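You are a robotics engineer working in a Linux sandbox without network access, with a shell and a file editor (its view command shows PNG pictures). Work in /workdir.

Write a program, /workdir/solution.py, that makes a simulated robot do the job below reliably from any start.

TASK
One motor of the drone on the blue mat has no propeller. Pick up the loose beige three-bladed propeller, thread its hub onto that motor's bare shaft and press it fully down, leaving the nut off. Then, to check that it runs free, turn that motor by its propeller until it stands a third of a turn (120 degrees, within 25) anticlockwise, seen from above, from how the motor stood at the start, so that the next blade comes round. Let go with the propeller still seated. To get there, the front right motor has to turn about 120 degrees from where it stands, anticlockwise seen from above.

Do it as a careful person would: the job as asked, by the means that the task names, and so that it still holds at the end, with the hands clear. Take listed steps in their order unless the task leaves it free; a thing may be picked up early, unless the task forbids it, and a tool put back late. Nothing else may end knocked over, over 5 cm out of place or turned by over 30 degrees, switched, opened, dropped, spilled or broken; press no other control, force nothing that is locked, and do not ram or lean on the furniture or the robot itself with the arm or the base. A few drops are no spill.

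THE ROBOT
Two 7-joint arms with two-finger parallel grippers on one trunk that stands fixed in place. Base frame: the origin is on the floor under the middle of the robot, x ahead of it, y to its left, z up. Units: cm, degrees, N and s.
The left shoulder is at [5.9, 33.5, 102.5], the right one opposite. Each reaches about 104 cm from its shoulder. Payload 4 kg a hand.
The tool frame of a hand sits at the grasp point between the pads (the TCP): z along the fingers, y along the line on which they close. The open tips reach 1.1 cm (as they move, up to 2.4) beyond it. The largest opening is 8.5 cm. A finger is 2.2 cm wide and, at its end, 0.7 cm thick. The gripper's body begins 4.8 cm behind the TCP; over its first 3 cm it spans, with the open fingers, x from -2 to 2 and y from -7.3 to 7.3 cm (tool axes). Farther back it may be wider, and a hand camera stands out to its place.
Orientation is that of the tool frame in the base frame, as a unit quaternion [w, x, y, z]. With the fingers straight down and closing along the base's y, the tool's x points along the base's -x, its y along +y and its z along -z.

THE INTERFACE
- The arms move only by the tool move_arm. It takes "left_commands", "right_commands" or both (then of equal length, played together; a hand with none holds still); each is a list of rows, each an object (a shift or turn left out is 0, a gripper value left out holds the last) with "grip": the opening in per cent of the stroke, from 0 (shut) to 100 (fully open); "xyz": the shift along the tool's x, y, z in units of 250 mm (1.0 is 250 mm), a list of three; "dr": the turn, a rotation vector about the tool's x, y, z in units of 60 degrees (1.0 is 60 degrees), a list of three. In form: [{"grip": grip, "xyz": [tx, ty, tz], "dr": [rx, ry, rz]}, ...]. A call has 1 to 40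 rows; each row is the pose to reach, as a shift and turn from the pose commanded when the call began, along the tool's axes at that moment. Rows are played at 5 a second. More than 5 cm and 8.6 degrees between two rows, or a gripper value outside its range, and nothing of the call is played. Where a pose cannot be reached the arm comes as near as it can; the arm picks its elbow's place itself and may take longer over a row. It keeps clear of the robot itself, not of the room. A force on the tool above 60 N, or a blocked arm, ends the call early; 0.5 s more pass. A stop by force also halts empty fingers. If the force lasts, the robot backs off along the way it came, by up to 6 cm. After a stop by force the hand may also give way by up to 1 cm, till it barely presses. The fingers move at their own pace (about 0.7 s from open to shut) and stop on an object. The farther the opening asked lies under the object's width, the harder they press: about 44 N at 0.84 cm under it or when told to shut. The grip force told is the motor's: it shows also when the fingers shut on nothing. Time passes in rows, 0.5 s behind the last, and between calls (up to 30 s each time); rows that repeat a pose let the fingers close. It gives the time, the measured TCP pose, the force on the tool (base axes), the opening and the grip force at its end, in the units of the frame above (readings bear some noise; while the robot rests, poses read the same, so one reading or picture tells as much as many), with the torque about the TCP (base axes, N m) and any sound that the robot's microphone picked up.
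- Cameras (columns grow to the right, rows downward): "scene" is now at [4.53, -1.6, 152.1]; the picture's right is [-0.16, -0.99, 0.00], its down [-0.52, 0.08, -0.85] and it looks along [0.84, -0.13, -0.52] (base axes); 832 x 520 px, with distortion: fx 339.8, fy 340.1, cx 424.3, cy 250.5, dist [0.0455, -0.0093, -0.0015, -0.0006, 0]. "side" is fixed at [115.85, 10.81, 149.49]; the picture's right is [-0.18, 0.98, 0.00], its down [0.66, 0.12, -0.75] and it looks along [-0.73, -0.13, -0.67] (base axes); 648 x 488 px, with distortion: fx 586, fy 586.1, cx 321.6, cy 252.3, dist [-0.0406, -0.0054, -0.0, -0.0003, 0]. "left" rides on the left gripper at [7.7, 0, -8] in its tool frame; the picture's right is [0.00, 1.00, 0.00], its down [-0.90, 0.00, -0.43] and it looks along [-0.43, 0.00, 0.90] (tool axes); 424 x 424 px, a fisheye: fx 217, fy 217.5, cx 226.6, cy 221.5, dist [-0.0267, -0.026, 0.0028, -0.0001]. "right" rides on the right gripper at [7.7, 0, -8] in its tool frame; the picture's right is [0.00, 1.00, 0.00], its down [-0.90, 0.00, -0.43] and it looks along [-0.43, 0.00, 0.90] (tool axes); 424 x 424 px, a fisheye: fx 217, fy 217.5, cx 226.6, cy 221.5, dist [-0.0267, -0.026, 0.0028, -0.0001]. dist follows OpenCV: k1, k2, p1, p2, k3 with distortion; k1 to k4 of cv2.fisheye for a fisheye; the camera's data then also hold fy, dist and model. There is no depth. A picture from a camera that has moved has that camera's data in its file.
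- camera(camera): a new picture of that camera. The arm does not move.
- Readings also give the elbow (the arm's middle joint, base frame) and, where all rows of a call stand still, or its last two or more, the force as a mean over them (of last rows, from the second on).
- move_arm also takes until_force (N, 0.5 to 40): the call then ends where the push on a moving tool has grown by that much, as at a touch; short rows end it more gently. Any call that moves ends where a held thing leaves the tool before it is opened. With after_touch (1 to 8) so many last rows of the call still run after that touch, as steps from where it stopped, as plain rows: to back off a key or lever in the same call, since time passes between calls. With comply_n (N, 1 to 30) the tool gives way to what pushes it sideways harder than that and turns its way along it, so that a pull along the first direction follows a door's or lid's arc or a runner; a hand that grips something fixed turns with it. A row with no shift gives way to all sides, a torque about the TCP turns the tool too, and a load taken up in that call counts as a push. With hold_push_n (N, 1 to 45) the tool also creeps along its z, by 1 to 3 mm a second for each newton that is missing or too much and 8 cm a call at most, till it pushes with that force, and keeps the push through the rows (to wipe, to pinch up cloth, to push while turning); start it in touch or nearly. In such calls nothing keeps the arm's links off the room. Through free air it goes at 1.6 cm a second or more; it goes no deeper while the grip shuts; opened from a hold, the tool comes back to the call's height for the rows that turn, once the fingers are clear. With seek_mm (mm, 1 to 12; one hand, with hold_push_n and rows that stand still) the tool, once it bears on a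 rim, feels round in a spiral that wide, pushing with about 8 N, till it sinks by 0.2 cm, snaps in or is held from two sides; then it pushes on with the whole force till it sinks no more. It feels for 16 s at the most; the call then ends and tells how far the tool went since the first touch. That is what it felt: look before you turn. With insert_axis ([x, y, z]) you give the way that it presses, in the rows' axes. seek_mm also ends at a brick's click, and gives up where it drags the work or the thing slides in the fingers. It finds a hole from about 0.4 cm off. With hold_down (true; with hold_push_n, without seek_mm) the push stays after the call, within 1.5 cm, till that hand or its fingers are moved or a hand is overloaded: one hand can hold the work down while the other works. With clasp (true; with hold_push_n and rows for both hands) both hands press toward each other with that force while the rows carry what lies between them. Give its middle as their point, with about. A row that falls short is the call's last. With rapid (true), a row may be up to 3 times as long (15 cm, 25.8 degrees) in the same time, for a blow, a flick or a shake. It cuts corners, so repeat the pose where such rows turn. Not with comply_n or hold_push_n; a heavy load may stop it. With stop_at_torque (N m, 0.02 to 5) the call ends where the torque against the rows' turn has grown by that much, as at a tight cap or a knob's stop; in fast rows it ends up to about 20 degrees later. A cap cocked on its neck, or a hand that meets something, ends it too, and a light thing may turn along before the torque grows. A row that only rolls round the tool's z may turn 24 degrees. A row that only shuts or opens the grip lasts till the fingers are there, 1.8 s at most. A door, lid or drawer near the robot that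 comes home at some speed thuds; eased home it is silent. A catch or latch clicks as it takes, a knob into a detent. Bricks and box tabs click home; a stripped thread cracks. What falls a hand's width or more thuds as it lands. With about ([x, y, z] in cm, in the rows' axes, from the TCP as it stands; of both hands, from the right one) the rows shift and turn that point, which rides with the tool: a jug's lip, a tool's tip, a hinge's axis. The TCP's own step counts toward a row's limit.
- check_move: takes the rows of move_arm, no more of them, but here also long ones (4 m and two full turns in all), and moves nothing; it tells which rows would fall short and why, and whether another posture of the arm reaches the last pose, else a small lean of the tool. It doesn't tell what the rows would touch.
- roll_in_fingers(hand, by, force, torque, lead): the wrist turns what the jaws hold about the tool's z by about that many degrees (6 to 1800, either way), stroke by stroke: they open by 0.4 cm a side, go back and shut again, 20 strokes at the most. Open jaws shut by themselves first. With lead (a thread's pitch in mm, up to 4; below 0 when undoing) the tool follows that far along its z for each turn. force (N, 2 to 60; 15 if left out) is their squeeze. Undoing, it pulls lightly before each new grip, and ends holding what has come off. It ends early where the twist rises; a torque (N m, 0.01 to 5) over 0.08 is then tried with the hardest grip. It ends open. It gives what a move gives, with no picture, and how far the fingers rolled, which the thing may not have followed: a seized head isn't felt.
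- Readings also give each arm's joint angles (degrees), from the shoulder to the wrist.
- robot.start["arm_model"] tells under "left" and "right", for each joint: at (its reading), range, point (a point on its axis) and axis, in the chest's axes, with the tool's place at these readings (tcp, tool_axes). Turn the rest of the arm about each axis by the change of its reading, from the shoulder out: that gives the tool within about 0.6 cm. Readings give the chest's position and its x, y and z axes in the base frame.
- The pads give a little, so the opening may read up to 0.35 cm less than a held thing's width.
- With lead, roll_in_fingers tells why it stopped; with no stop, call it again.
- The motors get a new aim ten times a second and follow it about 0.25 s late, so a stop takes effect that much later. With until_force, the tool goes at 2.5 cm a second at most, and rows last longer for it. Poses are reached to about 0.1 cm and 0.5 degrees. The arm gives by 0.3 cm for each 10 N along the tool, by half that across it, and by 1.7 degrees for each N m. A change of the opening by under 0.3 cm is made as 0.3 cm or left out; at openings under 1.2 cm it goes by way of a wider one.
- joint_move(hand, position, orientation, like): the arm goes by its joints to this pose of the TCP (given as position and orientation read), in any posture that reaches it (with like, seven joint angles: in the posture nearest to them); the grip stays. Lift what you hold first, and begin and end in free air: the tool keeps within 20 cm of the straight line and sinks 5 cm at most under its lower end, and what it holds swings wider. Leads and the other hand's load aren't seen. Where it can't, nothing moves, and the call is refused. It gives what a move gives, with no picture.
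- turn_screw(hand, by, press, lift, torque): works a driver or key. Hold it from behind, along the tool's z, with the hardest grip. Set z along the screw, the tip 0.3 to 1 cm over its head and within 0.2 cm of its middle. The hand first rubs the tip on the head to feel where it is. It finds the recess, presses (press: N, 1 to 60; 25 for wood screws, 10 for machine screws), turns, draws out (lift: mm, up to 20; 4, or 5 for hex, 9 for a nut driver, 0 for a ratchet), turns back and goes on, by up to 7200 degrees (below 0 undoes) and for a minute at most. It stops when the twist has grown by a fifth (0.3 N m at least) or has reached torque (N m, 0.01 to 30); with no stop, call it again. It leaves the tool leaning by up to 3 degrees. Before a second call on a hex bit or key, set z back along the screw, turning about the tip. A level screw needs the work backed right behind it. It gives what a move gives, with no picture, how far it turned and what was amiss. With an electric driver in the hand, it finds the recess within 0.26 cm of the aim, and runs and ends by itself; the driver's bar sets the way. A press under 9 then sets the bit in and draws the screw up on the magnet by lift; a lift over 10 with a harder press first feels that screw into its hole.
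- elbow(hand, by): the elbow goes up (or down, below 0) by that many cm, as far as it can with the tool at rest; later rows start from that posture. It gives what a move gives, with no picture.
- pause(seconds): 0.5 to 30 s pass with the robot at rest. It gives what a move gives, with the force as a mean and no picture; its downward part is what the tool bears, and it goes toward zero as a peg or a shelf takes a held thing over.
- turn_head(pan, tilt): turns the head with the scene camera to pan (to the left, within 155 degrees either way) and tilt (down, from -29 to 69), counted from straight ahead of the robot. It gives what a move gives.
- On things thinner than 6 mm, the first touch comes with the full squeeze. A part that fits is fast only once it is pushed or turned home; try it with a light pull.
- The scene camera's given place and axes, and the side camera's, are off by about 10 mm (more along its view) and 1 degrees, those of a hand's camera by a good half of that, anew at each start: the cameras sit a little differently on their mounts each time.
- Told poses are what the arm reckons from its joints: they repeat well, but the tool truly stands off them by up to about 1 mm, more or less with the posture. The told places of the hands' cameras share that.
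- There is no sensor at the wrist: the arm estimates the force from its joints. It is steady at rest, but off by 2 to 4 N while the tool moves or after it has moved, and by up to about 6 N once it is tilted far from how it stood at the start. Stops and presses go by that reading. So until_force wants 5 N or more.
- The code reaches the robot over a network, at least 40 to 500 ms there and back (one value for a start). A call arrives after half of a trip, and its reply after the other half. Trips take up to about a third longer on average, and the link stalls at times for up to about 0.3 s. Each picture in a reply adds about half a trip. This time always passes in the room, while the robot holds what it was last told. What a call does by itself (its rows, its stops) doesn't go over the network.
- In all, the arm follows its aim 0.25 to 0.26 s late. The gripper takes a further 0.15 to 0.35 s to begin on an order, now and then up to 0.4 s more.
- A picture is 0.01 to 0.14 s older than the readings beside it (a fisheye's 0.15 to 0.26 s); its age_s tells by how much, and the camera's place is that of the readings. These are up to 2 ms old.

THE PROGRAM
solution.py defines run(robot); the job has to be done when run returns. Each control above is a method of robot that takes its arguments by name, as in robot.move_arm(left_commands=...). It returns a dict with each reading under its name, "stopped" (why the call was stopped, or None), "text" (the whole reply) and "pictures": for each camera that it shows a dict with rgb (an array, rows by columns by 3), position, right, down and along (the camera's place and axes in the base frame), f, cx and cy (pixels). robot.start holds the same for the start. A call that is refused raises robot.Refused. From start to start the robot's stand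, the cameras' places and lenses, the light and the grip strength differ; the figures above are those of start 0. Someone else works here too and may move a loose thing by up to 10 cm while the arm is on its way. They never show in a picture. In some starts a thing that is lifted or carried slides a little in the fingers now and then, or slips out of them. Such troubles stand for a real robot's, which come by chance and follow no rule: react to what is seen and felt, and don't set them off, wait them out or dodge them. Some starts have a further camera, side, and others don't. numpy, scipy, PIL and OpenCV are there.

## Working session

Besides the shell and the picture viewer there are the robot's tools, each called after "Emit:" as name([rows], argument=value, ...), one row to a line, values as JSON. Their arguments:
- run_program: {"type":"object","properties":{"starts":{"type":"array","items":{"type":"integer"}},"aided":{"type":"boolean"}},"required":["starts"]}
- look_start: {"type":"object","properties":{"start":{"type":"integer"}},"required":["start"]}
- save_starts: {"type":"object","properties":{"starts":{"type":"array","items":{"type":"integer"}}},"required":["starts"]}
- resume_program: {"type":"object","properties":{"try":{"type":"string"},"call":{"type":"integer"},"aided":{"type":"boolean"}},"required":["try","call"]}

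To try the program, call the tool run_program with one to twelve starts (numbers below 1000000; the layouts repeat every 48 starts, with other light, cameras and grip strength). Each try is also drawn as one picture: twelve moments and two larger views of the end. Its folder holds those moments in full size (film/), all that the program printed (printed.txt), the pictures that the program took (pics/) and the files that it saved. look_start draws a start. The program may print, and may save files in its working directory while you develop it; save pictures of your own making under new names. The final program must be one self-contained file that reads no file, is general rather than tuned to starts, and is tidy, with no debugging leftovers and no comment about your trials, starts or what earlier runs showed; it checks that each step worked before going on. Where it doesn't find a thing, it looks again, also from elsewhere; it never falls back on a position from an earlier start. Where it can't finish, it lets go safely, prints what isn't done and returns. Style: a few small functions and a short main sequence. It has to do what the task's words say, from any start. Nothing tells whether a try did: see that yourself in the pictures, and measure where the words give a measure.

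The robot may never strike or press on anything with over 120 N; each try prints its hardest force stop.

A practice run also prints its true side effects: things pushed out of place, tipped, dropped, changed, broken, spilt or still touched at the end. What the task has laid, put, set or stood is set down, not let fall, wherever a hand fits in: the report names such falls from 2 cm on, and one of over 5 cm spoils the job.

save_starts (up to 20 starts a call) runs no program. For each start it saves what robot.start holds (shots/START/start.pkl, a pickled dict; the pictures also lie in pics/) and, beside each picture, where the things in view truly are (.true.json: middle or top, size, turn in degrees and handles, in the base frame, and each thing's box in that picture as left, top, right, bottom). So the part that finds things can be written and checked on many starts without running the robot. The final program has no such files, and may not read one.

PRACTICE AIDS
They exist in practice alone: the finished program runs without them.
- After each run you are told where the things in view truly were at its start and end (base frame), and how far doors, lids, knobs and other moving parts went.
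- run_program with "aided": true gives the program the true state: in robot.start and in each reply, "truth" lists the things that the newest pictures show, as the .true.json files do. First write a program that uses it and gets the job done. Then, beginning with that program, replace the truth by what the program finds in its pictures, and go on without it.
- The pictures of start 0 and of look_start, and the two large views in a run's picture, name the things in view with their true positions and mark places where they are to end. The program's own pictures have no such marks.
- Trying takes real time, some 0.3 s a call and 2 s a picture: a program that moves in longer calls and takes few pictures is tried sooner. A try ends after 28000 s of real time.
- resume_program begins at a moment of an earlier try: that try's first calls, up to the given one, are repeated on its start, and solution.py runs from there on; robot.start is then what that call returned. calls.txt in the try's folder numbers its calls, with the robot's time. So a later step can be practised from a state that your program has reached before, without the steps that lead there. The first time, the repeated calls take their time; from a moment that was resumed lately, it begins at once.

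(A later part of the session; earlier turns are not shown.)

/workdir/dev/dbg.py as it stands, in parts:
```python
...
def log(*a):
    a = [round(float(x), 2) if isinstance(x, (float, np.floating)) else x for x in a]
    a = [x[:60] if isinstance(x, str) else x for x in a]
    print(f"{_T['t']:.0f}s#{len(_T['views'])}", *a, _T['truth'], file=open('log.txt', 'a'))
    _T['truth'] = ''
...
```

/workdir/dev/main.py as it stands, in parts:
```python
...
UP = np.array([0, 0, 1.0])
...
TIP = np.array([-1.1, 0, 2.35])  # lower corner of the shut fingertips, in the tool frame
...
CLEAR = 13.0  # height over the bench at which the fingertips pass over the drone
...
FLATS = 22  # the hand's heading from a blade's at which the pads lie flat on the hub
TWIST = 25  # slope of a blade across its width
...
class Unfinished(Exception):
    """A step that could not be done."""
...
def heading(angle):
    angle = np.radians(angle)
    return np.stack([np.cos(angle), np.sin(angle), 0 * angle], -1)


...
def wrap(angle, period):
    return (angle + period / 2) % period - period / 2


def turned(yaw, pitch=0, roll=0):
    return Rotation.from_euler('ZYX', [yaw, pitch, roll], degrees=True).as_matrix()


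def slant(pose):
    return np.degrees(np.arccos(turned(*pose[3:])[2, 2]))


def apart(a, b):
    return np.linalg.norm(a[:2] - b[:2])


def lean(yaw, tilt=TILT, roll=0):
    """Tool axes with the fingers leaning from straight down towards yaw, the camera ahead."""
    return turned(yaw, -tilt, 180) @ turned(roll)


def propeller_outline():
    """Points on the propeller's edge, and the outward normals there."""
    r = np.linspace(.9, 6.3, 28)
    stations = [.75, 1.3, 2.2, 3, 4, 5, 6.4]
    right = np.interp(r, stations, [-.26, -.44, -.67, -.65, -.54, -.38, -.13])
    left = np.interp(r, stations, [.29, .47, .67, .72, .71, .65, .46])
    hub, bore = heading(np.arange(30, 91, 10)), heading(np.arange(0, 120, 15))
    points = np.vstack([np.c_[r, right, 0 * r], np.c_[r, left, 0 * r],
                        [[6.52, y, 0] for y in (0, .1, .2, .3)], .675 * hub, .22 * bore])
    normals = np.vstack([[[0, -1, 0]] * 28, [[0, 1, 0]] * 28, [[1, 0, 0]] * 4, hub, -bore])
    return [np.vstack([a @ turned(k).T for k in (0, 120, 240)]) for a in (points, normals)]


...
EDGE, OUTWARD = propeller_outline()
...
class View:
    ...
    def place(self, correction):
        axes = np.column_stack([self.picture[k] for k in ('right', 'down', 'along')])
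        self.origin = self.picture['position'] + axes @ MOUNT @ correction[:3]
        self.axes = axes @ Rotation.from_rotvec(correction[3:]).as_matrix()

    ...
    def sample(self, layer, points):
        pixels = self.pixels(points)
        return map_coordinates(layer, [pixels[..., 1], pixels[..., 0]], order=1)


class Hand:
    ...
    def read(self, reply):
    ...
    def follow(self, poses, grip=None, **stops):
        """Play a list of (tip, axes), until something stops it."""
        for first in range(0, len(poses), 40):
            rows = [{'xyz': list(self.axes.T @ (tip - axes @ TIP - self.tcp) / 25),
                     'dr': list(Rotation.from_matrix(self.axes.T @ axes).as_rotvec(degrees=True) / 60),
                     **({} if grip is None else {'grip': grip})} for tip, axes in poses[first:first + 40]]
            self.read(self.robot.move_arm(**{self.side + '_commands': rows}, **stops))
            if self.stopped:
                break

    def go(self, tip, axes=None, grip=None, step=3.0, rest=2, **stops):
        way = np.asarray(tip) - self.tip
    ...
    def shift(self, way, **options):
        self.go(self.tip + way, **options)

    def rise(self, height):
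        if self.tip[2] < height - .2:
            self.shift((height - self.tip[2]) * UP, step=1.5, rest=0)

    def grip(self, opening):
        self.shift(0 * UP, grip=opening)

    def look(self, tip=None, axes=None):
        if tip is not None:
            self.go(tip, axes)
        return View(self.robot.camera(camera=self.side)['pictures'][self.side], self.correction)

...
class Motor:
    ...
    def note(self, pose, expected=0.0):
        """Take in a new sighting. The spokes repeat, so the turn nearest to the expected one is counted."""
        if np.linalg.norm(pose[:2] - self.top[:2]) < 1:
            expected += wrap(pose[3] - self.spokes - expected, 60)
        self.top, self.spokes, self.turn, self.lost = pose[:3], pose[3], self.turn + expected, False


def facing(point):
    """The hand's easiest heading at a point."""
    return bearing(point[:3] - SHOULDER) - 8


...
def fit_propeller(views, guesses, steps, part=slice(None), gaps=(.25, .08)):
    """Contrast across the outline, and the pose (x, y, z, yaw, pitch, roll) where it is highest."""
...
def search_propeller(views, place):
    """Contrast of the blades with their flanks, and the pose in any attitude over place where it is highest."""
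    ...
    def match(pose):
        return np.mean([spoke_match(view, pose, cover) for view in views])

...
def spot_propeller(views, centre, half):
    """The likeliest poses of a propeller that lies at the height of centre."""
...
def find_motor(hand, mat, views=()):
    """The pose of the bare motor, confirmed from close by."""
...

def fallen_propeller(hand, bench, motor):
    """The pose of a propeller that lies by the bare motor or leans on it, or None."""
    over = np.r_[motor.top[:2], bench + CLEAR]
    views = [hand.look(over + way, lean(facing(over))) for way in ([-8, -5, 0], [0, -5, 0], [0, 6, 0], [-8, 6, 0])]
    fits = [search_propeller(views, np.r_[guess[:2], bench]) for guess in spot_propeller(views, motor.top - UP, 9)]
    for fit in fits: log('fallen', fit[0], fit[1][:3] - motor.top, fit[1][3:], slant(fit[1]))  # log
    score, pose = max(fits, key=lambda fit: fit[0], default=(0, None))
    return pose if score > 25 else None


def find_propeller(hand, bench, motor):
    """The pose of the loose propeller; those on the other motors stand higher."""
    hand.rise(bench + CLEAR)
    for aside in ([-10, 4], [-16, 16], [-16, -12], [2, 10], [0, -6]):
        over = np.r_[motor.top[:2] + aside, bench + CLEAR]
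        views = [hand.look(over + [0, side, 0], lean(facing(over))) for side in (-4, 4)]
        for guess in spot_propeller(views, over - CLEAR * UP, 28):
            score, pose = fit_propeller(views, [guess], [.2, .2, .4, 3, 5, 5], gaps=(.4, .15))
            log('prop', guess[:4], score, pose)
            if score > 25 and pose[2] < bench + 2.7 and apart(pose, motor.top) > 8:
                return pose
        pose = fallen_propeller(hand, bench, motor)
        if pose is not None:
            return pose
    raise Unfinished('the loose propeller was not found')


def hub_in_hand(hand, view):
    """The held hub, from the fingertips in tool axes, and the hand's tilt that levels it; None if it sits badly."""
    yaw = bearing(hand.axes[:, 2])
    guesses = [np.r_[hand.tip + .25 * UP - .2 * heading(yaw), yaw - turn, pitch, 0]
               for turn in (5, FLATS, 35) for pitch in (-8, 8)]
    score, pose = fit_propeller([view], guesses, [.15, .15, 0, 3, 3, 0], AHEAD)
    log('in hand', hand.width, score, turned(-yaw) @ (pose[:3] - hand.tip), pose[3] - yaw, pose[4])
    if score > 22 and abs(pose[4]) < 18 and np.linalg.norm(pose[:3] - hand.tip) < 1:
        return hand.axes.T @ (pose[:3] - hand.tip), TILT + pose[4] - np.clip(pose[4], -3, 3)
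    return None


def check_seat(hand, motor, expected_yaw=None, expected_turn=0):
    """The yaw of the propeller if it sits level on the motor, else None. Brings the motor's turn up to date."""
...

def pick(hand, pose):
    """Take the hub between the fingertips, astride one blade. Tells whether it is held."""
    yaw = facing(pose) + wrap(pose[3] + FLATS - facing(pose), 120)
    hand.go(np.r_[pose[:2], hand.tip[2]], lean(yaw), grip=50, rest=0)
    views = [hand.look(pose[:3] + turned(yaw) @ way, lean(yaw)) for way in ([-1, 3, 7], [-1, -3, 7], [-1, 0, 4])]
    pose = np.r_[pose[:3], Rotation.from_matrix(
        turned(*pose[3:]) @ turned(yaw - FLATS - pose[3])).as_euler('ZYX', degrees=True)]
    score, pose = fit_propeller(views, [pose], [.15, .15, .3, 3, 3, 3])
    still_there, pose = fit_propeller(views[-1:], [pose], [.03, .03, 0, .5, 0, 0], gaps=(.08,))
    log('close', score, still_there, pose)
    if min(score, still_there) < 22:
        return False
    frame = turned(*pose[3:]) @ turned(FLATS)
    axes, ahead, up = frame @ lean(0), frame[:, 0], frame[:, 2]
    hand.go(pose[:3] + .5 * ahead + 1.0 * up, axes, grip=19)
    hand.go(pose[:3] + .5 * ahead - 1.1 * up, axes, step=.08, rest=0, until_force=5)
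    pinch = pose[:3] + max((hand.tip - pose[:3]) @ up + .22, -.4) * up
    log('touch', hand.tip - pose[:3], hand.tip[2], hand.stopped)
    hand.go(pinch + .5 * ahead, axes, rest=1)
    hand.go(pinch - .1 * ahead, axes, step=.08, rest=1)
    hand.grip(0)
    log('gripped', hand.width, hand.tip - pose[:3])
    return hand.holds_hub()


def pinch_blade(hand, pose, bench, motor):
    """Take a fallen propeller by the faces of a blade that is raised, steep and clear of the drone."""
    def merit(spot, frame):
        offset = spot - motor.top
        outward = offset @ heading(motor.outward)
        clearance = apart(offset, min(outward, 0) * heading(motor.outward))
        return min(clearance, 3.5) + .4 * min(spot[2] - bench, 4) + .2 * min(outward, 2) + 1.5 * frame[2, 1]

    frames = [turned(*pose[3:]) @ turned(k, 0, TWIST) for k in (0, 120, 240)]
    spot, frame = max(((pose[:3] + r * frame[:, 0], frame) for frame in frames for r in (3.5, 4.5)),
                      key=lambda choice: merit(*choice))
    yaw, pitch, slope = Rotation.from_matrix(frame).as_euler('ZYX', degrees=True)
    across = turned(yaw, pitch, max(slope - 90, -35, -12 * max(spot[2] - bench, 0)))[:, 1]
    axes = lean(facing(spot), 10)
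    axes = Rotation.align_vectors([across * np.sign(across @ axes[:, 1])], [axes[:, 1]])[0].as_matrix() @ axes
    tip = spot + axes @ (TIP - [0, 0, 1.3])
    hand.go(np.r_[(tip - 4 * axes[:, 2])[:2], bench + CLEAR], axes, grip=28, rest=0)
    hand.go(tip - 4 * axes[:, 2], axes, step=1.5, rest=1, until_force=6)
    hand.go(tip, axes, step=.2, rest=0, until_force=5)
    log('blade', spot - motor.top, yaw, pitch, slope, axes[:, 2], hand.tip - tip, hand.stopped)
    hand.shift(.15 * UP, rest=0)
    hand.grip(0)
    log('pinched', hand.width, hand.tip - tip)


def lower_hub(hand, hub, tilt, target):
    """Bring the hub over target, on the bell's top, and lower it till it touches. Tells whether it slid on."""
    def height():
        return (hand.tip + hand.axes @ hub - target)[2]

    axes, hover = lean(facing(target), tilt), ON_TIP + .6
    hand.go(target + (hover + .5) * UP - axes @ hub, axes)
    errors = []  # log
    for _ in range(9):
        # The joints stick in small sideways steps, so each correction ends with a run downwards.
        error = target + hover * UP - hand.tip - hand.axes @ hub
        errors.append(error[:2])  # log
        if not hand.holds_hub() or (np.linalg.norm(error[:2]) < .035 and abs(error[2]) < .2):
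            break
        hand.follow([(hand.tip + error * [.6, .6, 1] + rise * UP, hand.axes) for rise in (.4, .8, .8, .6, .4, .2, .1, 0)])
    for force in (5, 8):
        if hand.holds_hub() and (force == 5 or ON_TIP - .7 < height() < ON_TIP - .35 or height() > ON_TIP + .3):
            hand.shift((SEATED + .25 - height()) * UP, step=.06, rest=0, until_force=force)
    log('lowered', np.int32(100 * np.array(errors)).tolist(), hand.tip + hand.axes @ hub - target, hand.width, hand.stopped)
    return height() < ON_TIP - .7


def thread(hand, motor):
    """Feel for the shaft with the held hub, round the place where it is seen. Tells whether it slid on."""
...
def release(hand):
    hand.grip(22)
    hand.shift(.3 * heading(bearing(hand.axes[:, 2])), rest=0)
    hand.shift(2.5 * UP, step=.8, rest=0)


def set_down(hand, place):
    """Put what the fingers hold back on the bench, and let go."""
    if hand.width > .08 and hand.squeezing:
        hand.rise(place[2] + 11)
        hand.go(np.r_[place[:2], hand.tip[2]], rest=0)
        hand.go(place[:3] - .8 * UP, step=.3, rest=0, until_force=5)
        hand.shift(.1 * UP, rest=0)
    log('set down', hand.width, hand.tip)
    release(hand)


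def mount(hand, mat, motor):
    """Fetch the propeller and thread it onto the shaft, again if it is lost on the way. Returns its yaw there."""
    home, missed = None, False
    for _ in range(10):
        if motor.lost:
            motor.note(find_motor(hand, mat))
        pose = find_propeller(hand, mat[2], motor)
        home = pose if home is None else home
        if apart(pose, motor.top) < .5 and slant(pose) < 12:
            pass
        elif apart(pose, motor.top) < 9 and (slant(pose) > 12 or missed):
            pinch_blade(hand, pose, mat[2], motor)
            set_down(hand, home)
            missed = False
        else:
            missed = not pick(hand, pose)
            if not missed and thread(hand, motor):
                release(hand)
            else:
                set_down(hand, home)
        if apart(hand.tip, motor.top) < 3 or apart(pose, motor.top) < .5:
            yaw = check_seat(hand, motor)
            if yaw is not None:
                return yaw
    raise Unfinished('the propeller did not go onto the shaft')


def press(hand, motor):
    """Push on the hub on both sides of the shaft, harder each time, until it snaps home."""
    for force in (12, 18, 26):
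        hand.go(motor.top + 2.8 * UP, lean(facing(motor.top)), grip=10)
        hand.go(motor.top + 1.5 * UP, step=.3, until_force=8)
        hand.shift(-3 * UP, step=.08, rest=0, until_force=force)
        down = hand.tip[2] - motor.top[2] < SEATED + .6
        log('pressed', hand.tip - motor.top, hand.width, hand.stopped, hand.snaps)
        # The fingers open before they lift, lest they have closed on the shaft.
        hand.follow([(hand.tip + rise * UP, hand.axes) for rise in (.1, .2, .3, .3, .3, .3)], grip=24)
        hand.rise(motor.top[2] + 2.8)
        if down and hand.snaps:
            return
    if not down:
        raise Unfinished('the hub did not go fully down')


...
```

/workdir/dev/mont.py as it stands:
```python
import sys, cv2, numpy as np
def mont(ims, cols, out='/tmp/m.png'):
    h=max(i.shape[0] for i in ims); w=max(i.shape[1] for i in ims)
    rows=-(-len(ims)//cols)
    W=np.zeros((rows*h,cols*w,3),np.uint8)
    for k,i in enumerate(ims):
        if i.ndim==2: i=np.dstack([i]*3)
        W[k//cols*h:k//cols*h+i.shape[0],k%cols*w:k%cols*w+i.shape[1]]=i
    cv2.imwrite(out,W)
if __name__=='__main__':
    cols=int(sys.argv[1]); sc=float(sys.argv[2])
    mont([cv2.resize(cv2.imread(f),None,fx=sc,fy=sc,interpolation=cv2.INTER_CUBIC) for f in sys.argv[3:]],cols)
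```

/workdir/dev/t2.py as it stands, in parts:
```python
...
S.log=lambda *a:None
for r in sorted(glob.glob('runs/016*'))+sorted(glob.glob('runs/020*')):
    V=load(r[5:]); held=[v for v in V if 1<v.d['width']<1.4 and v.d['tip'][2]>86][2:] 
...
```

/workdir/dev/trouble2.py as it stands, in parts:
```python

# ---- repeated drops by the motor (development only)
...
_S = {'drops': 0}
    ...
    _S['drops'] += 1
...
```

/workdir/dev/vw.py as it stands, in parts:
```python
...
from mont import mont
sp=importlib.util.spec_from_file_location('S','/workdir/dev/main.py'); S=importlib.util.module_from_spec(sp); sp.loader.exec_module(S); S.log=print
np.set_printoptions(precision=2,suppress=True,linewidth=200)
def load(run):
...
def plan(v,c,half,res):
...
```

```bash
cd /workdir; cat > dev/lg.sh <<'E'
#!/bin/bash
# compact log
for d in "$@"; do echo "== $d"; grep -v "peak\|SOUND\| prop \|calib\|side\|cpu" runs/$d/log.txt | tr -s ' ' | sed 's/\[ /[/g; s/ M\[.*//' | cut -c1-170; done
E
chmod +x dev/lg.sh; dev/lg.sh 027_start26 027_start25 | grep -v " motor 0\| on motor"
```

```text
== 027_start26
52s#15 close 52.74 60.51 [66.13 9.64 80.58 2.46 -1.42 1.41] | T [67.3, 9.5, 80.4] y-90.0 t2
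58s#15 touch [0.48 0.22 -0.38] 80.19 touch F[0.3 -0.5 1.6] 
63s#15 gripped 1.25 [-0.13 -0.05 -0.16] 
73s#16 DROPPED 1 [-3.45 -1.98 3.5 ] | T [78.0, -5.6, 81.6] y-103.0 t10
73s#16 set down 0.0 [76.97 -5.17 90.6 ] 
88s#22 fallen 37.72 [-3.57 -1.74 -2.36] [-9.63 -19.26 5.2 ] 19.92 
88s#22 fallen 17.67 [4.69 -2.77 0.08] [-64.84 -24.48 -8.59] 25.85 
108s#22 blade [-4.78 1.53 -2.68] 110.37 5.21 5.74 [0.12 -0.04 -0.99] [-0.41 -0.1 1.01] touch F[-0.6 0.6 1.6] 
111s#22 pinched 0.51 [-0.24 0.06 1.85] 
116s#22 set down 0.06 [66.12 9.73 82.25] 
134s#27 close 53.32 59.45 [65.33 3.71 80.58 -39.62 -0.47 1.5 ] | T [66.1, 2.7, 80.4] y-132.0 t0
141s#27 touch [0.52 -0.18 -0.38] 80.2 touch F[-0.7 -1.1 2.2] 
145s#27 gripped 1.25 [-0.08 -0.05 -0.13] 
154s#28 DROPPED 2 [-0.21 -0.03 2.8 ] | T [76.2, -4.2, 81.5] y-73.0 t163
154s#28 set down 0.0 [80.2 -3.24 90.67] 
179s#38 fallen 40.42 [-2.62 -0.71 -2.09] [-48.74 7.73 10.81] 13.26 
179s#38 fallen 13.94 [-0.45 5.88 0. ] [7.49 -14.44 20.41] 24.82 
179s#38 fallen 16.8 [-8.3 -2.11 -3.29] [15.76 -26.88 7.24] 27.76 
196s#38 blade [-1.15 3.42 -1.07] 70.37 -13.19 26.38 [0.37 -0.19 -0.91] [-0.02 -0.02 -0.03] None 
198s#38 pinched 0.51 [0.1 -0.02 0.68] 
205s#38 set down 0.16 [66.13 9.62 81.73] 
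223s#43 close 52.92 53.52 [64.22 7.26 80.31 42.27 -0.29 1.31] | T [62.7, 7.4, 80.4] y-102.0 t180
229s#43 touch [0.3 0.45 -0.12] 80.19 touch F[0.4 -1.1 -0.3] 
234s#43 gripped 1.31 [-0.07 -0.06 0.08] 
244s#44 DROPPED 3 [-0.59 -0.34 3.5 ] | T [77.5, -1.7, 82.7] y-141.0 t132
244s#44 set down 0.0 [79.88 -3.51 90.6 ] 
269s#54 fallen 37.75 [-2.3 0.21 -0.67] [-9.26 -46.94 3.08] 47.02 
269s#54 fallen 14.99 [-3.94 6.47 -4.15] [25.33 28.56 -55.99] 60.57 
283s#54 blade [-3.85 -2.6 -2.06] -118.83 23.4 67.02 [-0.07 0.33 -0.94] [-0.61 0.02 5.32] None 
286s#54 pinched 0.0 [-0.64 0.04 5.41] 
286s#54 set down 0.0 [75.39 -6.3 85.69] 
303s#60 fallen 38.65 [-2.24 0.35 -0.49] [-7.05 -47.51 0.3 ] 47.51 
303s#60 fallen 15.98 [-3.68 6.32 -4.15] [24.21 25.57 -55.27] 59.08 
== 027_start25
54s#15 close 39.88 42.41 [65.92 4.75 80.5 2.83 -1.4 1.1 ] | T [67.3, 4.5, 80.4] y-90.0 t2
62s#15 touch [0.44 0.27 -0.44] 80.06 touch F[1.2 -0.7 1.8] 
67s#15 gripped 1.23 [-0.15 -0.07 -0.24] 
77s#16 DROPPED 1 [-0.21 -0.29 2.8 ] | T [78.7, -10.2, 81.6] y-113.0 t11
77s#16 set down 0.0 [79.97 -8.26 90.54] 
105s#26 fallen 38.61 [-2.81 -1.67 -2.29] [-16.4 -19.08 -9.69] 21.31 
105s#26 fallen 14.84 [3.76 -3.75 -4.09] [49.97 25.56 53.67] 57.69 
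119s#26 blade [-5.4 -4.02 -2.38] -137.76 1.47 46.27 [0.05 0.29 -0.96] [-0.06 -0.43 1.28] touch F[0.1 -1.2 1.8] 
122s#26 pinched 0.0 [-0.06 -0.43 1.37] 
122s#26 set down 0.0 [74.01 -12.84 81.21] 
142s#32 fallen 38.11 [-2.89 -1.3 -2.08] [-20.92 -21.25 2.45] 21.38 
142s#32 fallen 15.22 [2.76 -2.97 -0.78] [45.93 -7.25 -13.87] 15.62 
155s#32 blade [-5.45 -3.56 -2.83] -138.53 12.46 42.52 [0.09 0.2 -0.98] [-0.14 -0.39 1.56] touch F[-0.2 0.3 2.3] 
158s#32 pinched 0.24 [-0.15 -0.39 1.85] 
159s#32 STOP ght hand): the held thing left the tool; the commanded pose is now the measured one [73.93 -12.48 86.26] 
168s#32 set down 0.0 [66.02 4.76 80.15] 
187s#38 fallen 37.93 [-2.91 -1.23 -2.47] [-23.17 -14.46 5.27] 15.37 
187s#38 fallen 15.03 [3.08 -3.35 -0.89] [41.14 0.77 -9.81] 9.84 
203s#38 blade [-3.35 2.24 -2.64] 97.13 2.74 9.87 [0.12 0.07 -0.99] [-0.19 -0.05 1.86] touch F[-0.3 2.1 1.8] 
205s#38 pinched 0.0 [-0.16 -0.13 1.99] 
205s#38 set down 0.0 [77.03 -6.89 81.72] 
226s#44 fallen 37.85 [-2.96 -1.23 -2.37] [-23.29 -15.85 6.05] 16.94 
226s#44 fallen 14.66 [2.97 -3.35 -0.8 ] [41.78 -3.19 -10.25] 10.73 
241s#44 blade [-3.4 2.24 -2.54] 97.14 2.8 8.28 [0.14 0.06 -0.99] [-0.21 -0.08 1.73] touch F[1.7 1.1 2.2] 
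244s#44 pinched 0.0 [-0.21 -0.06 1.88] 
244s#44 set down 0.0 [76.94 -6.85 81.73] 
265s#50 fallen 37.78 [-2.96 -1.2 -2.33] [-24.26 -17.76 4.62] 18.33 
265s#50 fallen 14.69 [2.65 -3.3 -1.23] [41.43 -8.16 -4.61] 9.37 
279s#50 blade [-5.65 -3.3 -3.1 ] -142.05 12.64 38.38 [0.12 0.14 -0.98] [-0.2 -0.32 1.76] touch F[0.7 0.4 3. ] 
281s#50 pinched 0.4 [-0.16 -0.29 2.04] 
293s#50 set down 0.09 [65.89 4.83 82.21] 
311s#55 close 37.46 45.41 [71.05 5.8 81.01 -40.42 -5.29 6.64] | T [71.9, 4.8, 81.0] y-133.0 t9
319s#55 touch [0.6 -0.08 -0.36] 80.65 touch F[1. -0.5 2.8] 
324s#55 gripped 1.23 [-0.09 0.1 -0.21] 
334s#56 DROPPED 2 [-3.69 0.86 3.5 ] | T [77.4, -9.3, 81.1] y-127.0 t1
334s#56 set down 0.0 [76.46 -7.25 90.47] 
352s#62 fallen 35.32 [-3.77 -0.24 -2.14] [-36.75 7.17 -22.79] 23.84 
352s#62 fallen 14.2 [-3.69 6.93 -2.09] [29.3 -17.03 -5.84] 17.98 
352s#62 fallen 14.22 [1.52 -3.54 -0.34] [38.83 -21.86 -27.71] 34.75 
367s#62 blade [-7.55 -1.9 -0.36] -156.38 -23.28 30.25 [0.08 0.54 -0.84] [0.04 0.04 -0.01] None 
370s#62 pinched 0.0 [0.01 0.07 0.14] 
370s#62 set down 0.0 [71.71 -9.32 82.23] 
389s#68 fallen 35.29 [-3.8 -0.24 -1.9 ] [-36.86 7.84 -17.02] 18.69 
389s#68 fallen 14.32 [-3.66 7.01 -2.19] [29.96 -16.65 -7.25] 18.12 
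389s#68 fallen 14.34 [1.96 -4.16 -4.25] [31.69 19.87 25.89] 32.22 
405s#68 blade [-7.7 -1.98 -0.46] -155.95 -18.62 26.62 [0.06 0.54 -0.84] [0.04 0.01 -0.04] None 
407s#68 pinched 0.0 [0. -0.02 0.13] 
407s#68 set down 0.0 [71.54 -9.55 82.09] 
427s#74 fallen 35.14 [-3.92 -0.35 -2.65] [-31.83 -14.09 0.98] 14.13 
427s#74 fallen 14.48 [-3.71 7.05 -2.22] [29.58 -18.3 -5.61] 19.11 
427s#74 fallen 14.68 [-0.52 -1.72 -1.81] [66.6 -45.14 -9.31] 45.89 
442s#74 blade [-6.95 -2.04 -3.13] -150.9 7.82 36.8 [0.14 0.11 -0.98] [-0.23 -0.19 1.47] touch F[0.2 0.3 2.5] 
444s#74 pinched 1.03 [-0.18 -0.26 1.67] 
457s#74 set down 0.11 [65.91 4.77 82.11] 
461s#74 UNFINISHED the propeller did not go onto the shaft 
472s#76 SHORT [72.42 8.07 88.01] [72.01 7.03 89.67] [45.6 76.9 47.1 2. -12.3 93.8 -75.4] 
476s#79 close 34.99 39.65 [71.5 5.1 81.03 -57.9 -0.74 3.21] | T [72.0, 3.8, 80.9] y-151.0 t2
483s#79 touch [0.41 -0.28 -0.39] 80.64 touch F[-1. 0.2 3.4] 
489s#79 gripped 1.21 [-0.02 0.04 -0.18] 
499s#80 DROPPED 3 [-0. -0.27 2.8 ] | T [80.7, -9.9, 82.9] y-104.0 t32
499s#80 set down 0.0 [80.35 -8.29 90.5 ] 
527s#90 fallen 39.05 [-0.88 -1.57 -0.32] [-6.78 2.88 29.92] 30.04 
527s#90 fallen 24.21 [8.3 -3.99 2.2 ] [28.12 17.21 -31.19] 35.2 
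542s#90 blade [-2.62 2.04 1.74] 115.69 -27.16 11.64 [0.52 -0.24 -0.82] [0.05 0.02 -0. ] None 
544s#90 pinched 0.33 [0.32 0.13 0.72] 
548s#90 STOP ght hand): the held thing left the tool; the commanded pose is now the measured one [71.43 5.03 91.12] 
549s#90 set down 0.0 [71.43 5.01 91.22] 
567s#95 close 38.7 42.29 [69.95 5.68 80.67 -13.55 -8.53 -0.04] | T [71.2, 5.1, 80.7] y-106.0 t10
574s#95 touch [0.59 0.03 -0.55] 80.13 touch F[-0.4 -0.4 1.1] 
580s#95 gripped 1.23 [-0.03 -0.05 -0.42] 
586s#97 in hand 1.21 47.73 [-0.39 0.06 0.25] -24.07 -3.99 
600s#97 lowered [[2, -2], [-5, 5], [2, -4], [1, 2]] [0.03 -0.05 2.22] 1.21 touch F[-0.3 1.5 1. ] 
604s#99 in hand 1.21 46.91 [-0.38 0.09 0.25] -24.27 -4.03 
618s#99 lowered [[-3, -2], [-6, -4], [0, -1]] [-0.01 -0.01 1.01] 1.21 None 
638s#101 pressed [0.07 0.09 1.06] 0.79 touch F[0.6 0.2 2.8] 1 
647s#103 to go 117.19 
660s#103 pushed 64.9 117.19 None 
666s#105 to go -1.5 
```

```bash
cd /workdir; dev/lg.sh 027_start20 027_start27 | grep "==\|DROP\|blade\|pinched\|STOP\|SHORT\|gripped\|close"; cat > /tmp/a.py <<'E'
import sys; sys.path[:0]=['/workdir/dev']
from vw import *
V=load('027_start26'); W=load('027_start25')
ims=[plan(V[14],[66.13,9.64,80.58],7,.033),plan(V[26],[65.33,3.71,80.58],7,.033),plan(V[42],[64.22,7.26,80.31],7,.033),plan(V[53],[78,-3,82],7,.033),plan(W[36],[77.5,-9,81],7,.033),plan(W[60],[76.5,-8,81],7,.033)]
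mont(ims,3)
E
python3 /tmp/a.py
```

```text
== 027_start20
56s#15 close 49.3 61.81 [65.99 4.78 80.34 2.82 -1.65 1.72] | T [67.3, 4.5, 80.4] y-90.0 t2
67s#15 gripped 1.24 [-0. -0.02 -0.03] 
78s#16 DROPPED 1 [-3.9 -2.13 3.5 ] | T [77.4, -10.8, 81.5] y-108.0 t8
108s#25 close 35.74 41.6 [76.17 -10.12 81.39 -14.87 -8.57 0.15] | T [77.4, -10.8, 81.5] y-108.0 t8
121s#25 gripped 1.2 [-0.02 -0.14 -0.38] 
130s#26 DROPPED 2 [-0.08 -0.43 2.8 ] | T [80.6, -10.8, 82.8] y-106.0 t31
173s#36 blade [-2.42 1.26 1.78] 111.01 -28.4 15.49 [0.5 -0.25 -0.83] [-0.02 0.03 0.04] None 
176s#36 pinched 0.44 [0.26 0.12 0.66] 
203s#41 close 52.28 56.1 [66.64 4.22 80.41 -26.29 -1.69 0.93] | T [67.7, 3.3, 80.4] y-119.0 t2
215s#41 gripped 1.24 [-0.02 0.07 -0.09] 
225s#42 DROPPED 3 [-2.99 2.29 3.5 ] | T [77.9, -6.3, 83.0] y-107.0 t32
257s#48 blade [-5.55 -0.46 -1.56] -130.73 14.3 57.04 [-0.08 0.43 -0.9 ] [0.05 -0.31 0.66] touch F[-0.6 -0.6 1.7] 
260s#48 pinched 0.12 [0.07 -0.32 0.83] 
288s#53 close 47.5 53.14 [69.8 7.66 80.55 -28.04 -9.22 -0.13] | T [70.8, 6.8, 80.7] y-121.0 t9
301s#53 gripped 1.2 [-0.09 0.12 -0.24] 
== 027_start27
53s#15 close 59.96 64.99 [60.92 9.71 80.54 2.88 -1.85 1.1 ] | T [62.3, 9.5, 80.4] y-90.0 t2
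66s#15 gripped 1.24 [-0.12 -0.08 -0.38] 
76s#16 DROPPED 1 [-4.38 -0.8 3.5 ] | T [71.9, -4.8, 81.5] y-108.0 t9
102s#25 close 46.85 52.31 [70.68 -4.24 81.36 -15.45 -8.37 0.01] | T [71.9, -4.8, 81.5] y-108.0 t9
114s#25 gripped 1.2 [-0.08 0.01 -0.35] 
123s#26 DROPPED 2 [-0.16 -0.17 2.8 ] | T [73.7, -5.1, 82.9] y-87.0 t29
161s#36 blade [-4.05 -5.27 -2.59] -110.76 10.26 52.01 [-0.04 0.27 -0.96] [0.09 -1. 3.25] touch F[-0.6 1.4 0.2] 
165s#36 pinched 0.0 [0.25 -1.02 3.41] 
200s#42 blade [-4.57 1. -2.12] 121.86 10.52 -0.98 [0.19 0.12 -0.97] [-0.09 -0.16 0.75] touch F[-0.6 0.3 2.2] 
203s#42 pinched 0.32 [-0.06 -0.19 1.1 ] 
232s#47 close 57.99 61.2 [62.25 3.32 80.31 -16.42 -2.85 1.44] | T [63.5, 2.7, 80.5] y-109.0 t3
243s#47 gripped 1.2 [-0.14 0.04 0.01] 
253s#48 DROPPED 3 [-0.76 -0.48 3.5 ] | T [75.5, -4.0, 84.0] y-103.0 t0
286s#61 close 36.98 41.96 [74.13 -3.48 84.12 -10.29 -0.16 0.02] | T [75.5, -4.0, 84.0] y-103.0 t0
298s#61 gripped 1.24 [-0.1 -0.01 -0.12] 
```

View /tmp/m.png

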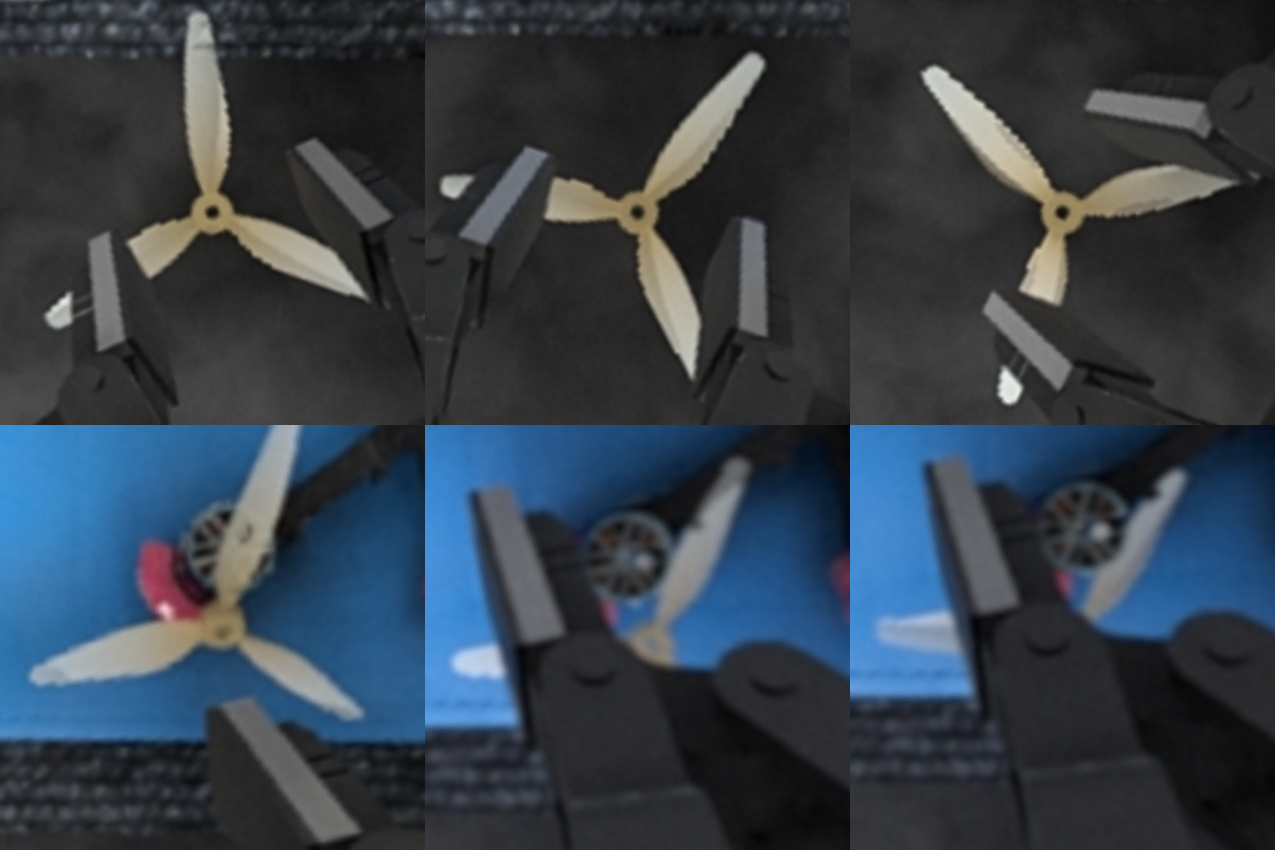

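```bash
cd /workdir; cat > /tmp/c.py <<'E'
import sys,glob,os,re,pickle; sys.path[:0]=['/workdir/dev']
from vw import *
S.log=lambda *a: None
sets=[]
for r in sorted(glob.glob('runs/020*')+glob.glob('runs/022*')+glob.glob('runs/027*')):
    V=load(os.path.basename(r))
    for l in open(r+'/log.txt'):
        m=re.match(r'\d+s#(\d+) close \S+ \S+ \[(.*?)\]',l)
        if m:
            k=int(m[1]); p=np.array(m[2].split(),float)
            if p[2]<80.9 and max(abs(p[4:]))<4: sets.append((os.path.basename(r),k,V[k-5:k],p))
V=load('022_start23'); sets.append(('lean',21,V[17:21]+V[25:27],np.array([75.85,-13.68,84.38,96.04,-42.18,17.81])))
for s in sets:
    for v in s[2]: v.picture={k:v.picture[k] for k in v.picture if k!='rgb'}; v.metal=v.grey=v.blue=v.d=None
flip=[s for s in sets if s[:2]==('027_start26',43)]; sets=[s for s in sets if s[:2]!=('027_start26',43)]
st=np.array([.9,1.3,2.2,3,4,5,6.3]); r=np.linspace(.9,6.3,28)
Y=np.array([[-.31,-.44,-.67,-.65,-.54,-.38,-.15],[.34,.47,.67,.72,.71,.65,.47]]); Z=Y*np.minimum(3/st,1.4)*.46
E0=S.EDGE.copy(); n=len(E0)//3
def build(Y,Z):
    one=E0[:n].copy()
    for e in (0,1): one[28*e:28*e+28,1]=np.interp(r,st,Y[e]); one[28*e:28*e+28,2]=np.interp(r,st,Z[e])
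    one[56:60,2]=Z[:,-1].mean()
    S.EDGE=np.vstack([one@S.turned(k).T for k in (0,120,240)])
def tot(sets,poses,gap=.1):
    t=0
    for s,p in zip(sets,poses):
        sides=(S.EDGE+np.multiply.outer([-gap,gap],S.OUTWARD))@S.turned(*p[3:]).T+p[:3]
        t+=(6 if s[0]=='lean' else 1)*np.mean([np.subtract(*v.sample(v.pale,sides)) for v in s[2]])
    return t/len(sets)
poses=[s[3] for s in sets]
for it in range(4):
    build(Y,Z)
    poses=[S.fit_propeller(s[2],[p],[.05,.05,.1,1,1,1],gaps=(.1,))[1] for s,p in zip(sets,poses)]
    for e in (0,1):
        for i in range(7):
            for A,d in ((Y,.02),(Z,.06)):
                f=[]
                for k in (-1,0,1): A[e,i]+=k*d; build(Y,Z); f.append(tot(sets,poses)); A[e,i]-=k*d
                c=f[0]+f[2]-2*f[1]
                A[e,i]+=d*np.clip((f[0]-f[2])/(2*c),-2,2) if c<0 else d*np.sign(f[2]-f[0])
    build(Y,Z); print(it,tot(sets,poses)); print(Y); print(Z)
print(np.mean(poses[:15],0),poses[-1])
for s,p in list(zip(sets,poses))+[(flip[0],flip[0][3])]:
    vs=s[2][-3:]
    a=S.fit_propeller(vs,[p],[.05,.05,.1,1,1,1],gaps=(.15,.08))
    q=np.r_[p[:3],S.Rotation.from_matrix(S.turned(*p[3:])@S.turned(3,0,180)).as_euler('ZYX',degrees=True)]
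    b=S.fit_propeller(vs,[q],[.05,.05,.1,1,1,1],gaps=(.15,.08))
    print(s[:2],round(a[0],1),round(b[0]/a[0],3),a[1][2].round(2),b[1][2].round(2))
E
time python3 /tmp/c.py
```

```text
0 55.59676
[[-0.31 -0.48 -0.71 -0.69 -0.55 -0.38 -0.16]
 [ 0.35  0.49  0.68  0.73  0.72  0.68  0.51]]
[[-0.29 -0.29 -0.38 -0.33 -0.21 -0.1  -0.  ]
 [ 0.22  0.25  0.3   0.31  0.28  0.27  0.15]]
1 55.739223
[[-0.31 -0.48 -0.71 -0.69 -0.56 -0.38 -0.16]
 [ 0.35  0.49  0.68  0.73  0.72  0.68  0.52]]
[[-0.28 -0.3  -0.37 -0.31 -0.21 -0.09  0.02]
 [ 0.22  0.28  0.3   0.31  0.27  0.26  0.19]]
2 55.751385
[[-0.31 -0.48 -0.71 -0.69 -0.56 -0.38 -0.16]
 [ 0.35  0.49  0.68  0.74  0.72  0.68  0.52]]
[[-0.27 -0.3  -0.36 -0.31 -0.2  -0.09  0.02]
 [ 0.22  0.28  0.3   0.32  0.28  0.25  0.2 ]]
3 55.75643
[[-0.31 -0.48 -0.71 -0.69 -0.56 -0.38 -0.16]
 [ 0.35  0.49  0.68  0.74  0.72  0.67  0.52]]
[[-0.26 -0.3  -0.36 -0.3  -0.2  -0.09  0.02]
 [ 0.22  0.29  0.31  0.32  0.28  0.25  0.21]]
[62.28  5.06 80.4   2.68 -1.49  0.41] [ 75.85 -13.71  84.36  96.34 -43.58  17.11]
('020_start12', 15) 51.4 0.854 80.53 80.69
('020_start13', 15) 57.7 0.846 80.55 80.7
('020_start14', 15) 57.5 0.838 80.34 80.49
('020_start15', 15) 52.8 0.822 80.4 80.58
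('020_start16', 15) 52.8 0.871 80.46 80.62
('020_start17', 15) 48.7 0.847 80.39 80.55
('020_start18', 15) 60.9 0.834 80.33 80.52
('020_start19', 15) 44.1 0.886 80.4 80.5
('022_start1031', 15) 45.4 0.863 80.37 80.54
('022_start20', 15) 52.2 0.853 80.31 80.45
('022_start21', 15) 51.0 0.858 80.28 80.42
('022_start22', 15) 51.2 0.852 80.35 80.5
('022_start23', 15) 56.4 0.836 80.32 80.47
('022_start24', 15) 51.0 0.847 80.44 80.56
('022_start250008', 15) 52.7 0.864 80.46 80.57
('022_start40123', 15) 50.9 0.861 80.48 80.6
('022_start5077', 15) 53.1 0.855 80.45 80.55
('022_start777777', 15) 46.4 0.852 80.39 80.52
('027_start20', 15) 50.7 0.83 80.23 80.37
('027_start20', 41) 53.5 0.864 80.32 80.42
('027_start25', 15) 41.0 0.878 80.35 80.5
('027_start26', 15) 54.3 0.843 80.45 80.58
('027_start26', 27) 54.4 0.863 80.47 80.59
('027_start27', 15) 61.1 0.837 80.44 80.6
('027_start27', 47) 59.9 0.84 80.22 80.35
('lean', 21) 12.3 0.835 84.37 84.51
('027_start26', 43) 51.4 1.114 80.16 80.37
real	0m28.782s
user	0m27.985s
sys	0m0.920s
```

```bash
cd /workdir; python3 - <<'E'
p='/workdir/dev/main.py'; s=open(p).read()
def sub(a,b,new):
    global s
    i=s.index(a); j=s.index(b,i); s=s[:i]+new+s[j:]
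def rep(a,b):
    global s
    assert s.count(a)==1,(a,s.count(a)); s=s.replace(a,b)
sub("    r = np.linspace(.9, 6.3, 28)","    normals =",'''    def blade_edge(across, height):
        r, stations = np.linspace(.9, 6.3, 28), [.9, 1.3, 2.2, 3, 4, 5, 6.3]
        return np.c_[r, np.interp(r, stations, across), np.interp(r, stations, height)]

    right = blade_edge([-.31, -.48, -.71, -.69, -.56, -.38, -.16], [-.26, -.3, -.36, -.3, -.2, -.09, .02])
    left = blade_edge([.35, .49, .68, .74, .72, .67, .52], [.22, .29, .31, .32, .28, .25, .21])
    hub, bore = heading(np.arange(30, 91, 10)), heading(np.arange(0, 120, 15))
    points = np.vstack([right, left, [[6.52, y, .11] for y in (0, .1, .2, .3)], .675 * hub, .22 * bore])
''')
rep('''def slant(pose):''','''def angles(frame):
    return Rotation.from_matrix(frame).as_euler('ZYX', degrees=True)


def slant(pose):''')
rep('''            if self.stopped:
                break

    def go''','''            if self.stopped or np.linalg.norm(self.tip - poses[first + len(rows) - 1][0]) > 1.2:
                break

    def go''')
sub("def fallen_propeller","def hub_in_hand",'''def fallen_propeller(hand, bench, motor):
    """The pose of a propeller that lies by the bare motor or leans on it, or None."""
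    yaw = facing(motor.top)
    over = np.r_[motor.top[:2], bench + CLEAR]
    views = [hand.look(over + turned(yaw) @ [back, side, 0], lean(yaw))
             for back, side in ((-13, -6), (-6, -7), (-6, 7), (-13, 6))]
    fits = [search_propeller(views, np.r_[guess[:2], bench]) for guess in spot_propeller(views, motor.top - UP, 9)]
    score, pose = max(fits, key=lambda fit: fit[0], default=(0, None))
    if score < 25:
        return None
    log('fallen', score, pose[:3] - motor.top, pose[3:], slant(pose), [round(f[0]) for f in fits])
    return fit_propeller(views, [pose], [.1, .1, .3, 2, 4, 4])[1]


def find_propeller(hand, bench, motor):
    """The pose of the loose propeller; those on the other motors stand higher."""
    hand.rise(bench + CLEAR)
    for aside in ([-10, 4], [-16, 16], [-16, -12], [2, 10], [0, -6]):
        over = np.r_[motor.top[:2] + aside, bench + CLEAR]
        hand.go(over - [0, 4, 0], lean(facing(over)), grip=100)
        views = [hand.look(), hand.look(over + [0, 4, 0])]
        for guess in spot_propeller(views, over - CLEAR * UP, 28):
            score, pose = fit_propeller(views, [guess], [.2, .2, .4, 3, 5, 5], gaps=(.4, .15))
            log('prop', guess[:4], score, pose)
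            if score > 25 and pose[2] < bench + 2.7 and apart(pose, motor.top) > 8:
                return pose
        pose = fallen_propeller(hand, bench, motor)
        if pose is not None:
            return pose
    raise Unfinished('the loose propeller was not found')


def measure_propeller(hand, pose):
    """From close by, its pose counted from the blade ahead (None if it is gone) and whether it is upside down."""
    yaw = facing(pose) + wrap(pose[3] + FLATS - facing(pose), 120)
    hand.go(np.r_[pose[:2], hand.tip[2]], lean(yaw), grip=50, rest=0)
    views = [hand.look(pose[:3] + turned(yaw) @ way, lean(yaw)) for way in ([-1, 3, 7], [-1, -3, 7], [-1, 0, 5])]
    frame = turned(*pose[3:]) @ turned(yaw - FLATS - pose[3])
    (score, pose), (inverted, _) = (fit_propeller(views, [np.r_[pose[:3], angles(frame @ side)]], [.15, .15, .3, 3, 3, 3])
                                    for side in (np.eye(3), turned(3, 0, 180)))
    still_there, pose = fit_propeller(views[-1:], [pose], [.03, .03, 0, .5, 0, 0], gaps=(.08,))
    log('close', score, inverted / score, still_there, pose)
    return pose if min(score, still_there) > 20 else None, inverted > 1.03 * score


''')
sub("def pick(","    frame = turned(*pose[3:]) @ turned(FLATS)",'''def pick(hand, pose):
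    """Take the hub between the fingertips, astride the blade ahead. Tells whether it is held."""
''')
rep("up + .22, -.4) * up","up + .18, -.35) * up")
sub("def pinch_blade","def lower_hub","")
sub("def set_down","def press",'''def set_down(hand, place):
    """Put what the fingers hold back on the bench, and let go."""
    if hand.width > .08 and hand.squeezing:
        hand.rise(place[2] + 10)
        hand.go(np.r_[place[:2], hand.tip[2]], rest=0)
        hand.go(place[:3] + 3 * UP, step=1, rest=0, until_force=8)
        hand.go(place[:3] - .8 * UP, step=.15, rest=0, until_force=5)
        hand.shift(.1 * UP, rest=0)
    log('set down', hand.width, hand.tip)
    release(hand)


def blade_grasps(pose, bench, roll):
    """Spots on the blades, with tool axes that face each as far as there is room, and those rolled about the blade."""
    for blade, r in itertools.product((0, 120, 240), (3.5, 5)):
        frame = turned(*pose[3:]) @ turned(blade, 0, TWIST)
        spot, (yaw, pitch, slope) = pose[:3] + r * frame[:, 0], angles(frame)
        across = turned(yaw, pitch, max(slope - 90, -35, -12 * max(spot[2] - bench - .5, 0)))[:, 1]
        axes = lean(facing(spot), 15)
        axes = Rotation.align_vectors([across * np.sign(across @ axes[:, 1])], [axes[:, 1]])[0].as_matrix() @ axes
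        yield spot, axes, frame @ turned(0, 0, roll) @ frame.T @ axes


def move_by_blade(hand, pose, home, motor, turn_over):
    """Lift a fallen propeller by a blade that is raised, clear of the drone and in reach, and lay it at home."""
    def merit(grasp):
        spot, _, axes = grasp
        inward = min((spot - motor.top) @ heading(motor.outward), 0)
        room = apart(spot, motor.top + inward * heading(motor.outward))
        return min(room, 3) + .2 * inward + min(spot[2] - home[2], 5) + 3 * axes[:, 2] @ heading(facing(spot))

    spot, axes, rolled = max(blade_grasps(pose, home[2], 55 * turn_over), key=merit)
    tip = spot + axes @ (TIP - [0, 0, 1.3])
    before = tip - 4 * axes[:, 2]
    hand.rise(home[2] + CLEAR)
    hand.go(np.r_[before[:2], hand.tip[2]], axes, grip=28, rest=0)
    hand.go(before, axes, step=1.5, rest=1, until_force=6)
    hand.go(tip, axes, step=.15, rest=0, until_force=5)
    log('blade', pose[:3] - motor.top, slant(pose), spot - motor.top, axes[:, 2], hand.tip - tip, hand.stopped)
    hand.shift(.05 * UP, rest=0)
    hand.grip(0)
    log('pinched', hand.width, hand.tip - tip)
    hand.rise(home[2] + CLEAR)
    hand.shift(0 * UP, axes=rolled)
    set_down(hand, home[:3] + (hand.tcp - pose[:3]) * [1, 1, 0])


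def fetch(hand, pose, home, motor, blocked):
    """Take the propeller by its hub if it lies fit for that, else lay it out afresh. Tells whether it is held."""
    inverted = False
    if slant(pose) < 15:
        pose, inverted = measure_propeller(hand, pose)
    if pose is None:
        return False
    if slant(pose) > 15 or inverted or (blocked and apart(pose, motor.top) < 8):
        move_by_blade(hand, pose, home, motor, inverted)
        return False
    return pick(hand, pose)


def mount(hand, mat, motor):
    """Fetch the propeller and thread it onto the shaft, again if it is lost on the way. Returns its yaw there."""
    home, misses = None, 0
    for _ in range(12):
        if motor.lost:
            motor.note(find_motor(hand, mat))
        pose = find_propeller(hand, mat[2], motor)
        home = pose if home is None else home
        on_shaft = apart(pose, motor.top) < .5 and slant(pose) < 12
        if not on_shaft:
            misses = 0 if fetch(hand, pose, home, motor, misses % 3 == 2) else misses + 1
            if not misses and thread(hand, motor):
                release(hand)
            else:
                set_down(hand, home)
        if on_shaft or apart(hand.tip, motor.top) < 1:
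            yaw = check_seat(hand, motor)
            if yaw is not None:
                return yaw
    raise Unfinished('the propeller did not go onto the shaft')


''')
rep('''    hand.grip(22)
    hand.shift(.3''','''    hand.grip(22 if hand.width > .8 else 45)
    hand.shift(.3''')
open(p,'w').write(s)
E
cat > /tmp/c.py <<'E'
import sys,glob,os,re,pickle; sys.path[:0]=['/workdir/dev']
from vw import *
sp=importlib.util.spec_from_file_location('O','/workdir/dev/main_022.py'); O=importlib.util.module_from_spec(sp); sp.loader.exec_module(O)
out=[]
S.log=O.log=lambda *a: out.append(np.r_[a[2],a[3][:2],a[4],a[5]])
class H: pass
for r in sorted(glob.glob('runs/020*')+glob.glob('runs/022*')+glob.glob('runs/027*')):
    V=load(os.path.basename(r))
    for l in open(r+'/log.txt'):
        m=re.match(r'\d+s#(\d+) in hand',l)
        if m:
            v=V[int(m[1])-1]; h=H(); h.tip,h.axes,h.width=v.d['tip'],v.d['axes'],v.d['width']
            O.hub_in_hand(h,v); S.hub_in_hand(h,v)
a=np.array(out).reshape(-1,2,5); np.set_printoptions(precision=3)
print(len(a),a.mean(0),a.std(0),(a[:,1]-a[:,0]).mean(0),(a[:,1]-a[:,0]).std(0),sep='\n')
E
python3 /tmp/c.py
```

```text
25
[[ 53.184  -0.231  -0.006 -22.973  -0.306]
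 [ 54.059  -0.229  -0.004 -23.241   1.161]]
[[4.885 0.084 0.043 1.898 2.124]
 [4.919 0.083 0.042 1.92  1.983]]
[ 0.874  0.002  0.002 -0.268  1.467]
[0.341 0.004 0.003 0.054 0.27 ]
```

```bash
cd /workdir; python3 - <<'E'
p='/workdir/dev/main.py'; s=open(p).read()
def sub(a,b,new):
    global s
    i=s.index(a); j=s.index(b,i); s=s[:i]+new+s[j:]
sub("    if slant(pose) > 15 or inverted","def press",'''    if slant(pose) > 15 or inverted or (blocked and apart(pose, motor.top) < 8):
        move_by_blade(hand, pose, home, motor, inverted)
    elif pick(hand, pose):
        return True
    else:
        set_down(hand, home)
    return False


def mount(hand, mat, motor):
    """Fetch the propeller and thread it onto the shaft, again if it is lost on the way. Returns its yaw there."""
    home, misses = None, 0
    for _ in range(12):
        if motor.lost:
            motor.note(find_motor(hand, mat))
        pose = find_propeller(hand, mat[2], motor)
        home = pose if home is None else home
        on_shaft = apart(pose, motor.top) < .5 and slant(pose) < 12
        if not on_shaft:
            misses = 0 if fetch(hand, pose, home, motor, misses % 3 == 2) else misses + 1
            if misses:
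                continue
            if thread(hand, motor):
                release(hand)
            else:
                set_down(hand, home)
        if on_shaft or apart(hand.tip, motor.top) < 1.5:
            yaw = check_seat(hand, motor)
            if yaw is not None:
                return yaw
    raise Unfinished('the propeller did not go onto the shaft')


''')
open(p,'w').write(s)
E
cat >> dev/trouble2.py <<'E'
_fetch = fetch
def fetch(hand, pose, home, motor, blocked):
    if FLIP and not _S.get('flipped'):
        _S['flipped'] = True
        pose, _ = measure_propeller(hand, pose); move_by_blade(hand, pose, home, motor, True); log('FLIPPED'); return False
    return _fetch(hand, pose, home, motor, blocked)
E
(cat dev/main.py dev/dbg.py; echo "DROPS=3; FLIP=True"; cat dev/trouble2.py) > solution.py
```

```text
(no output)
```

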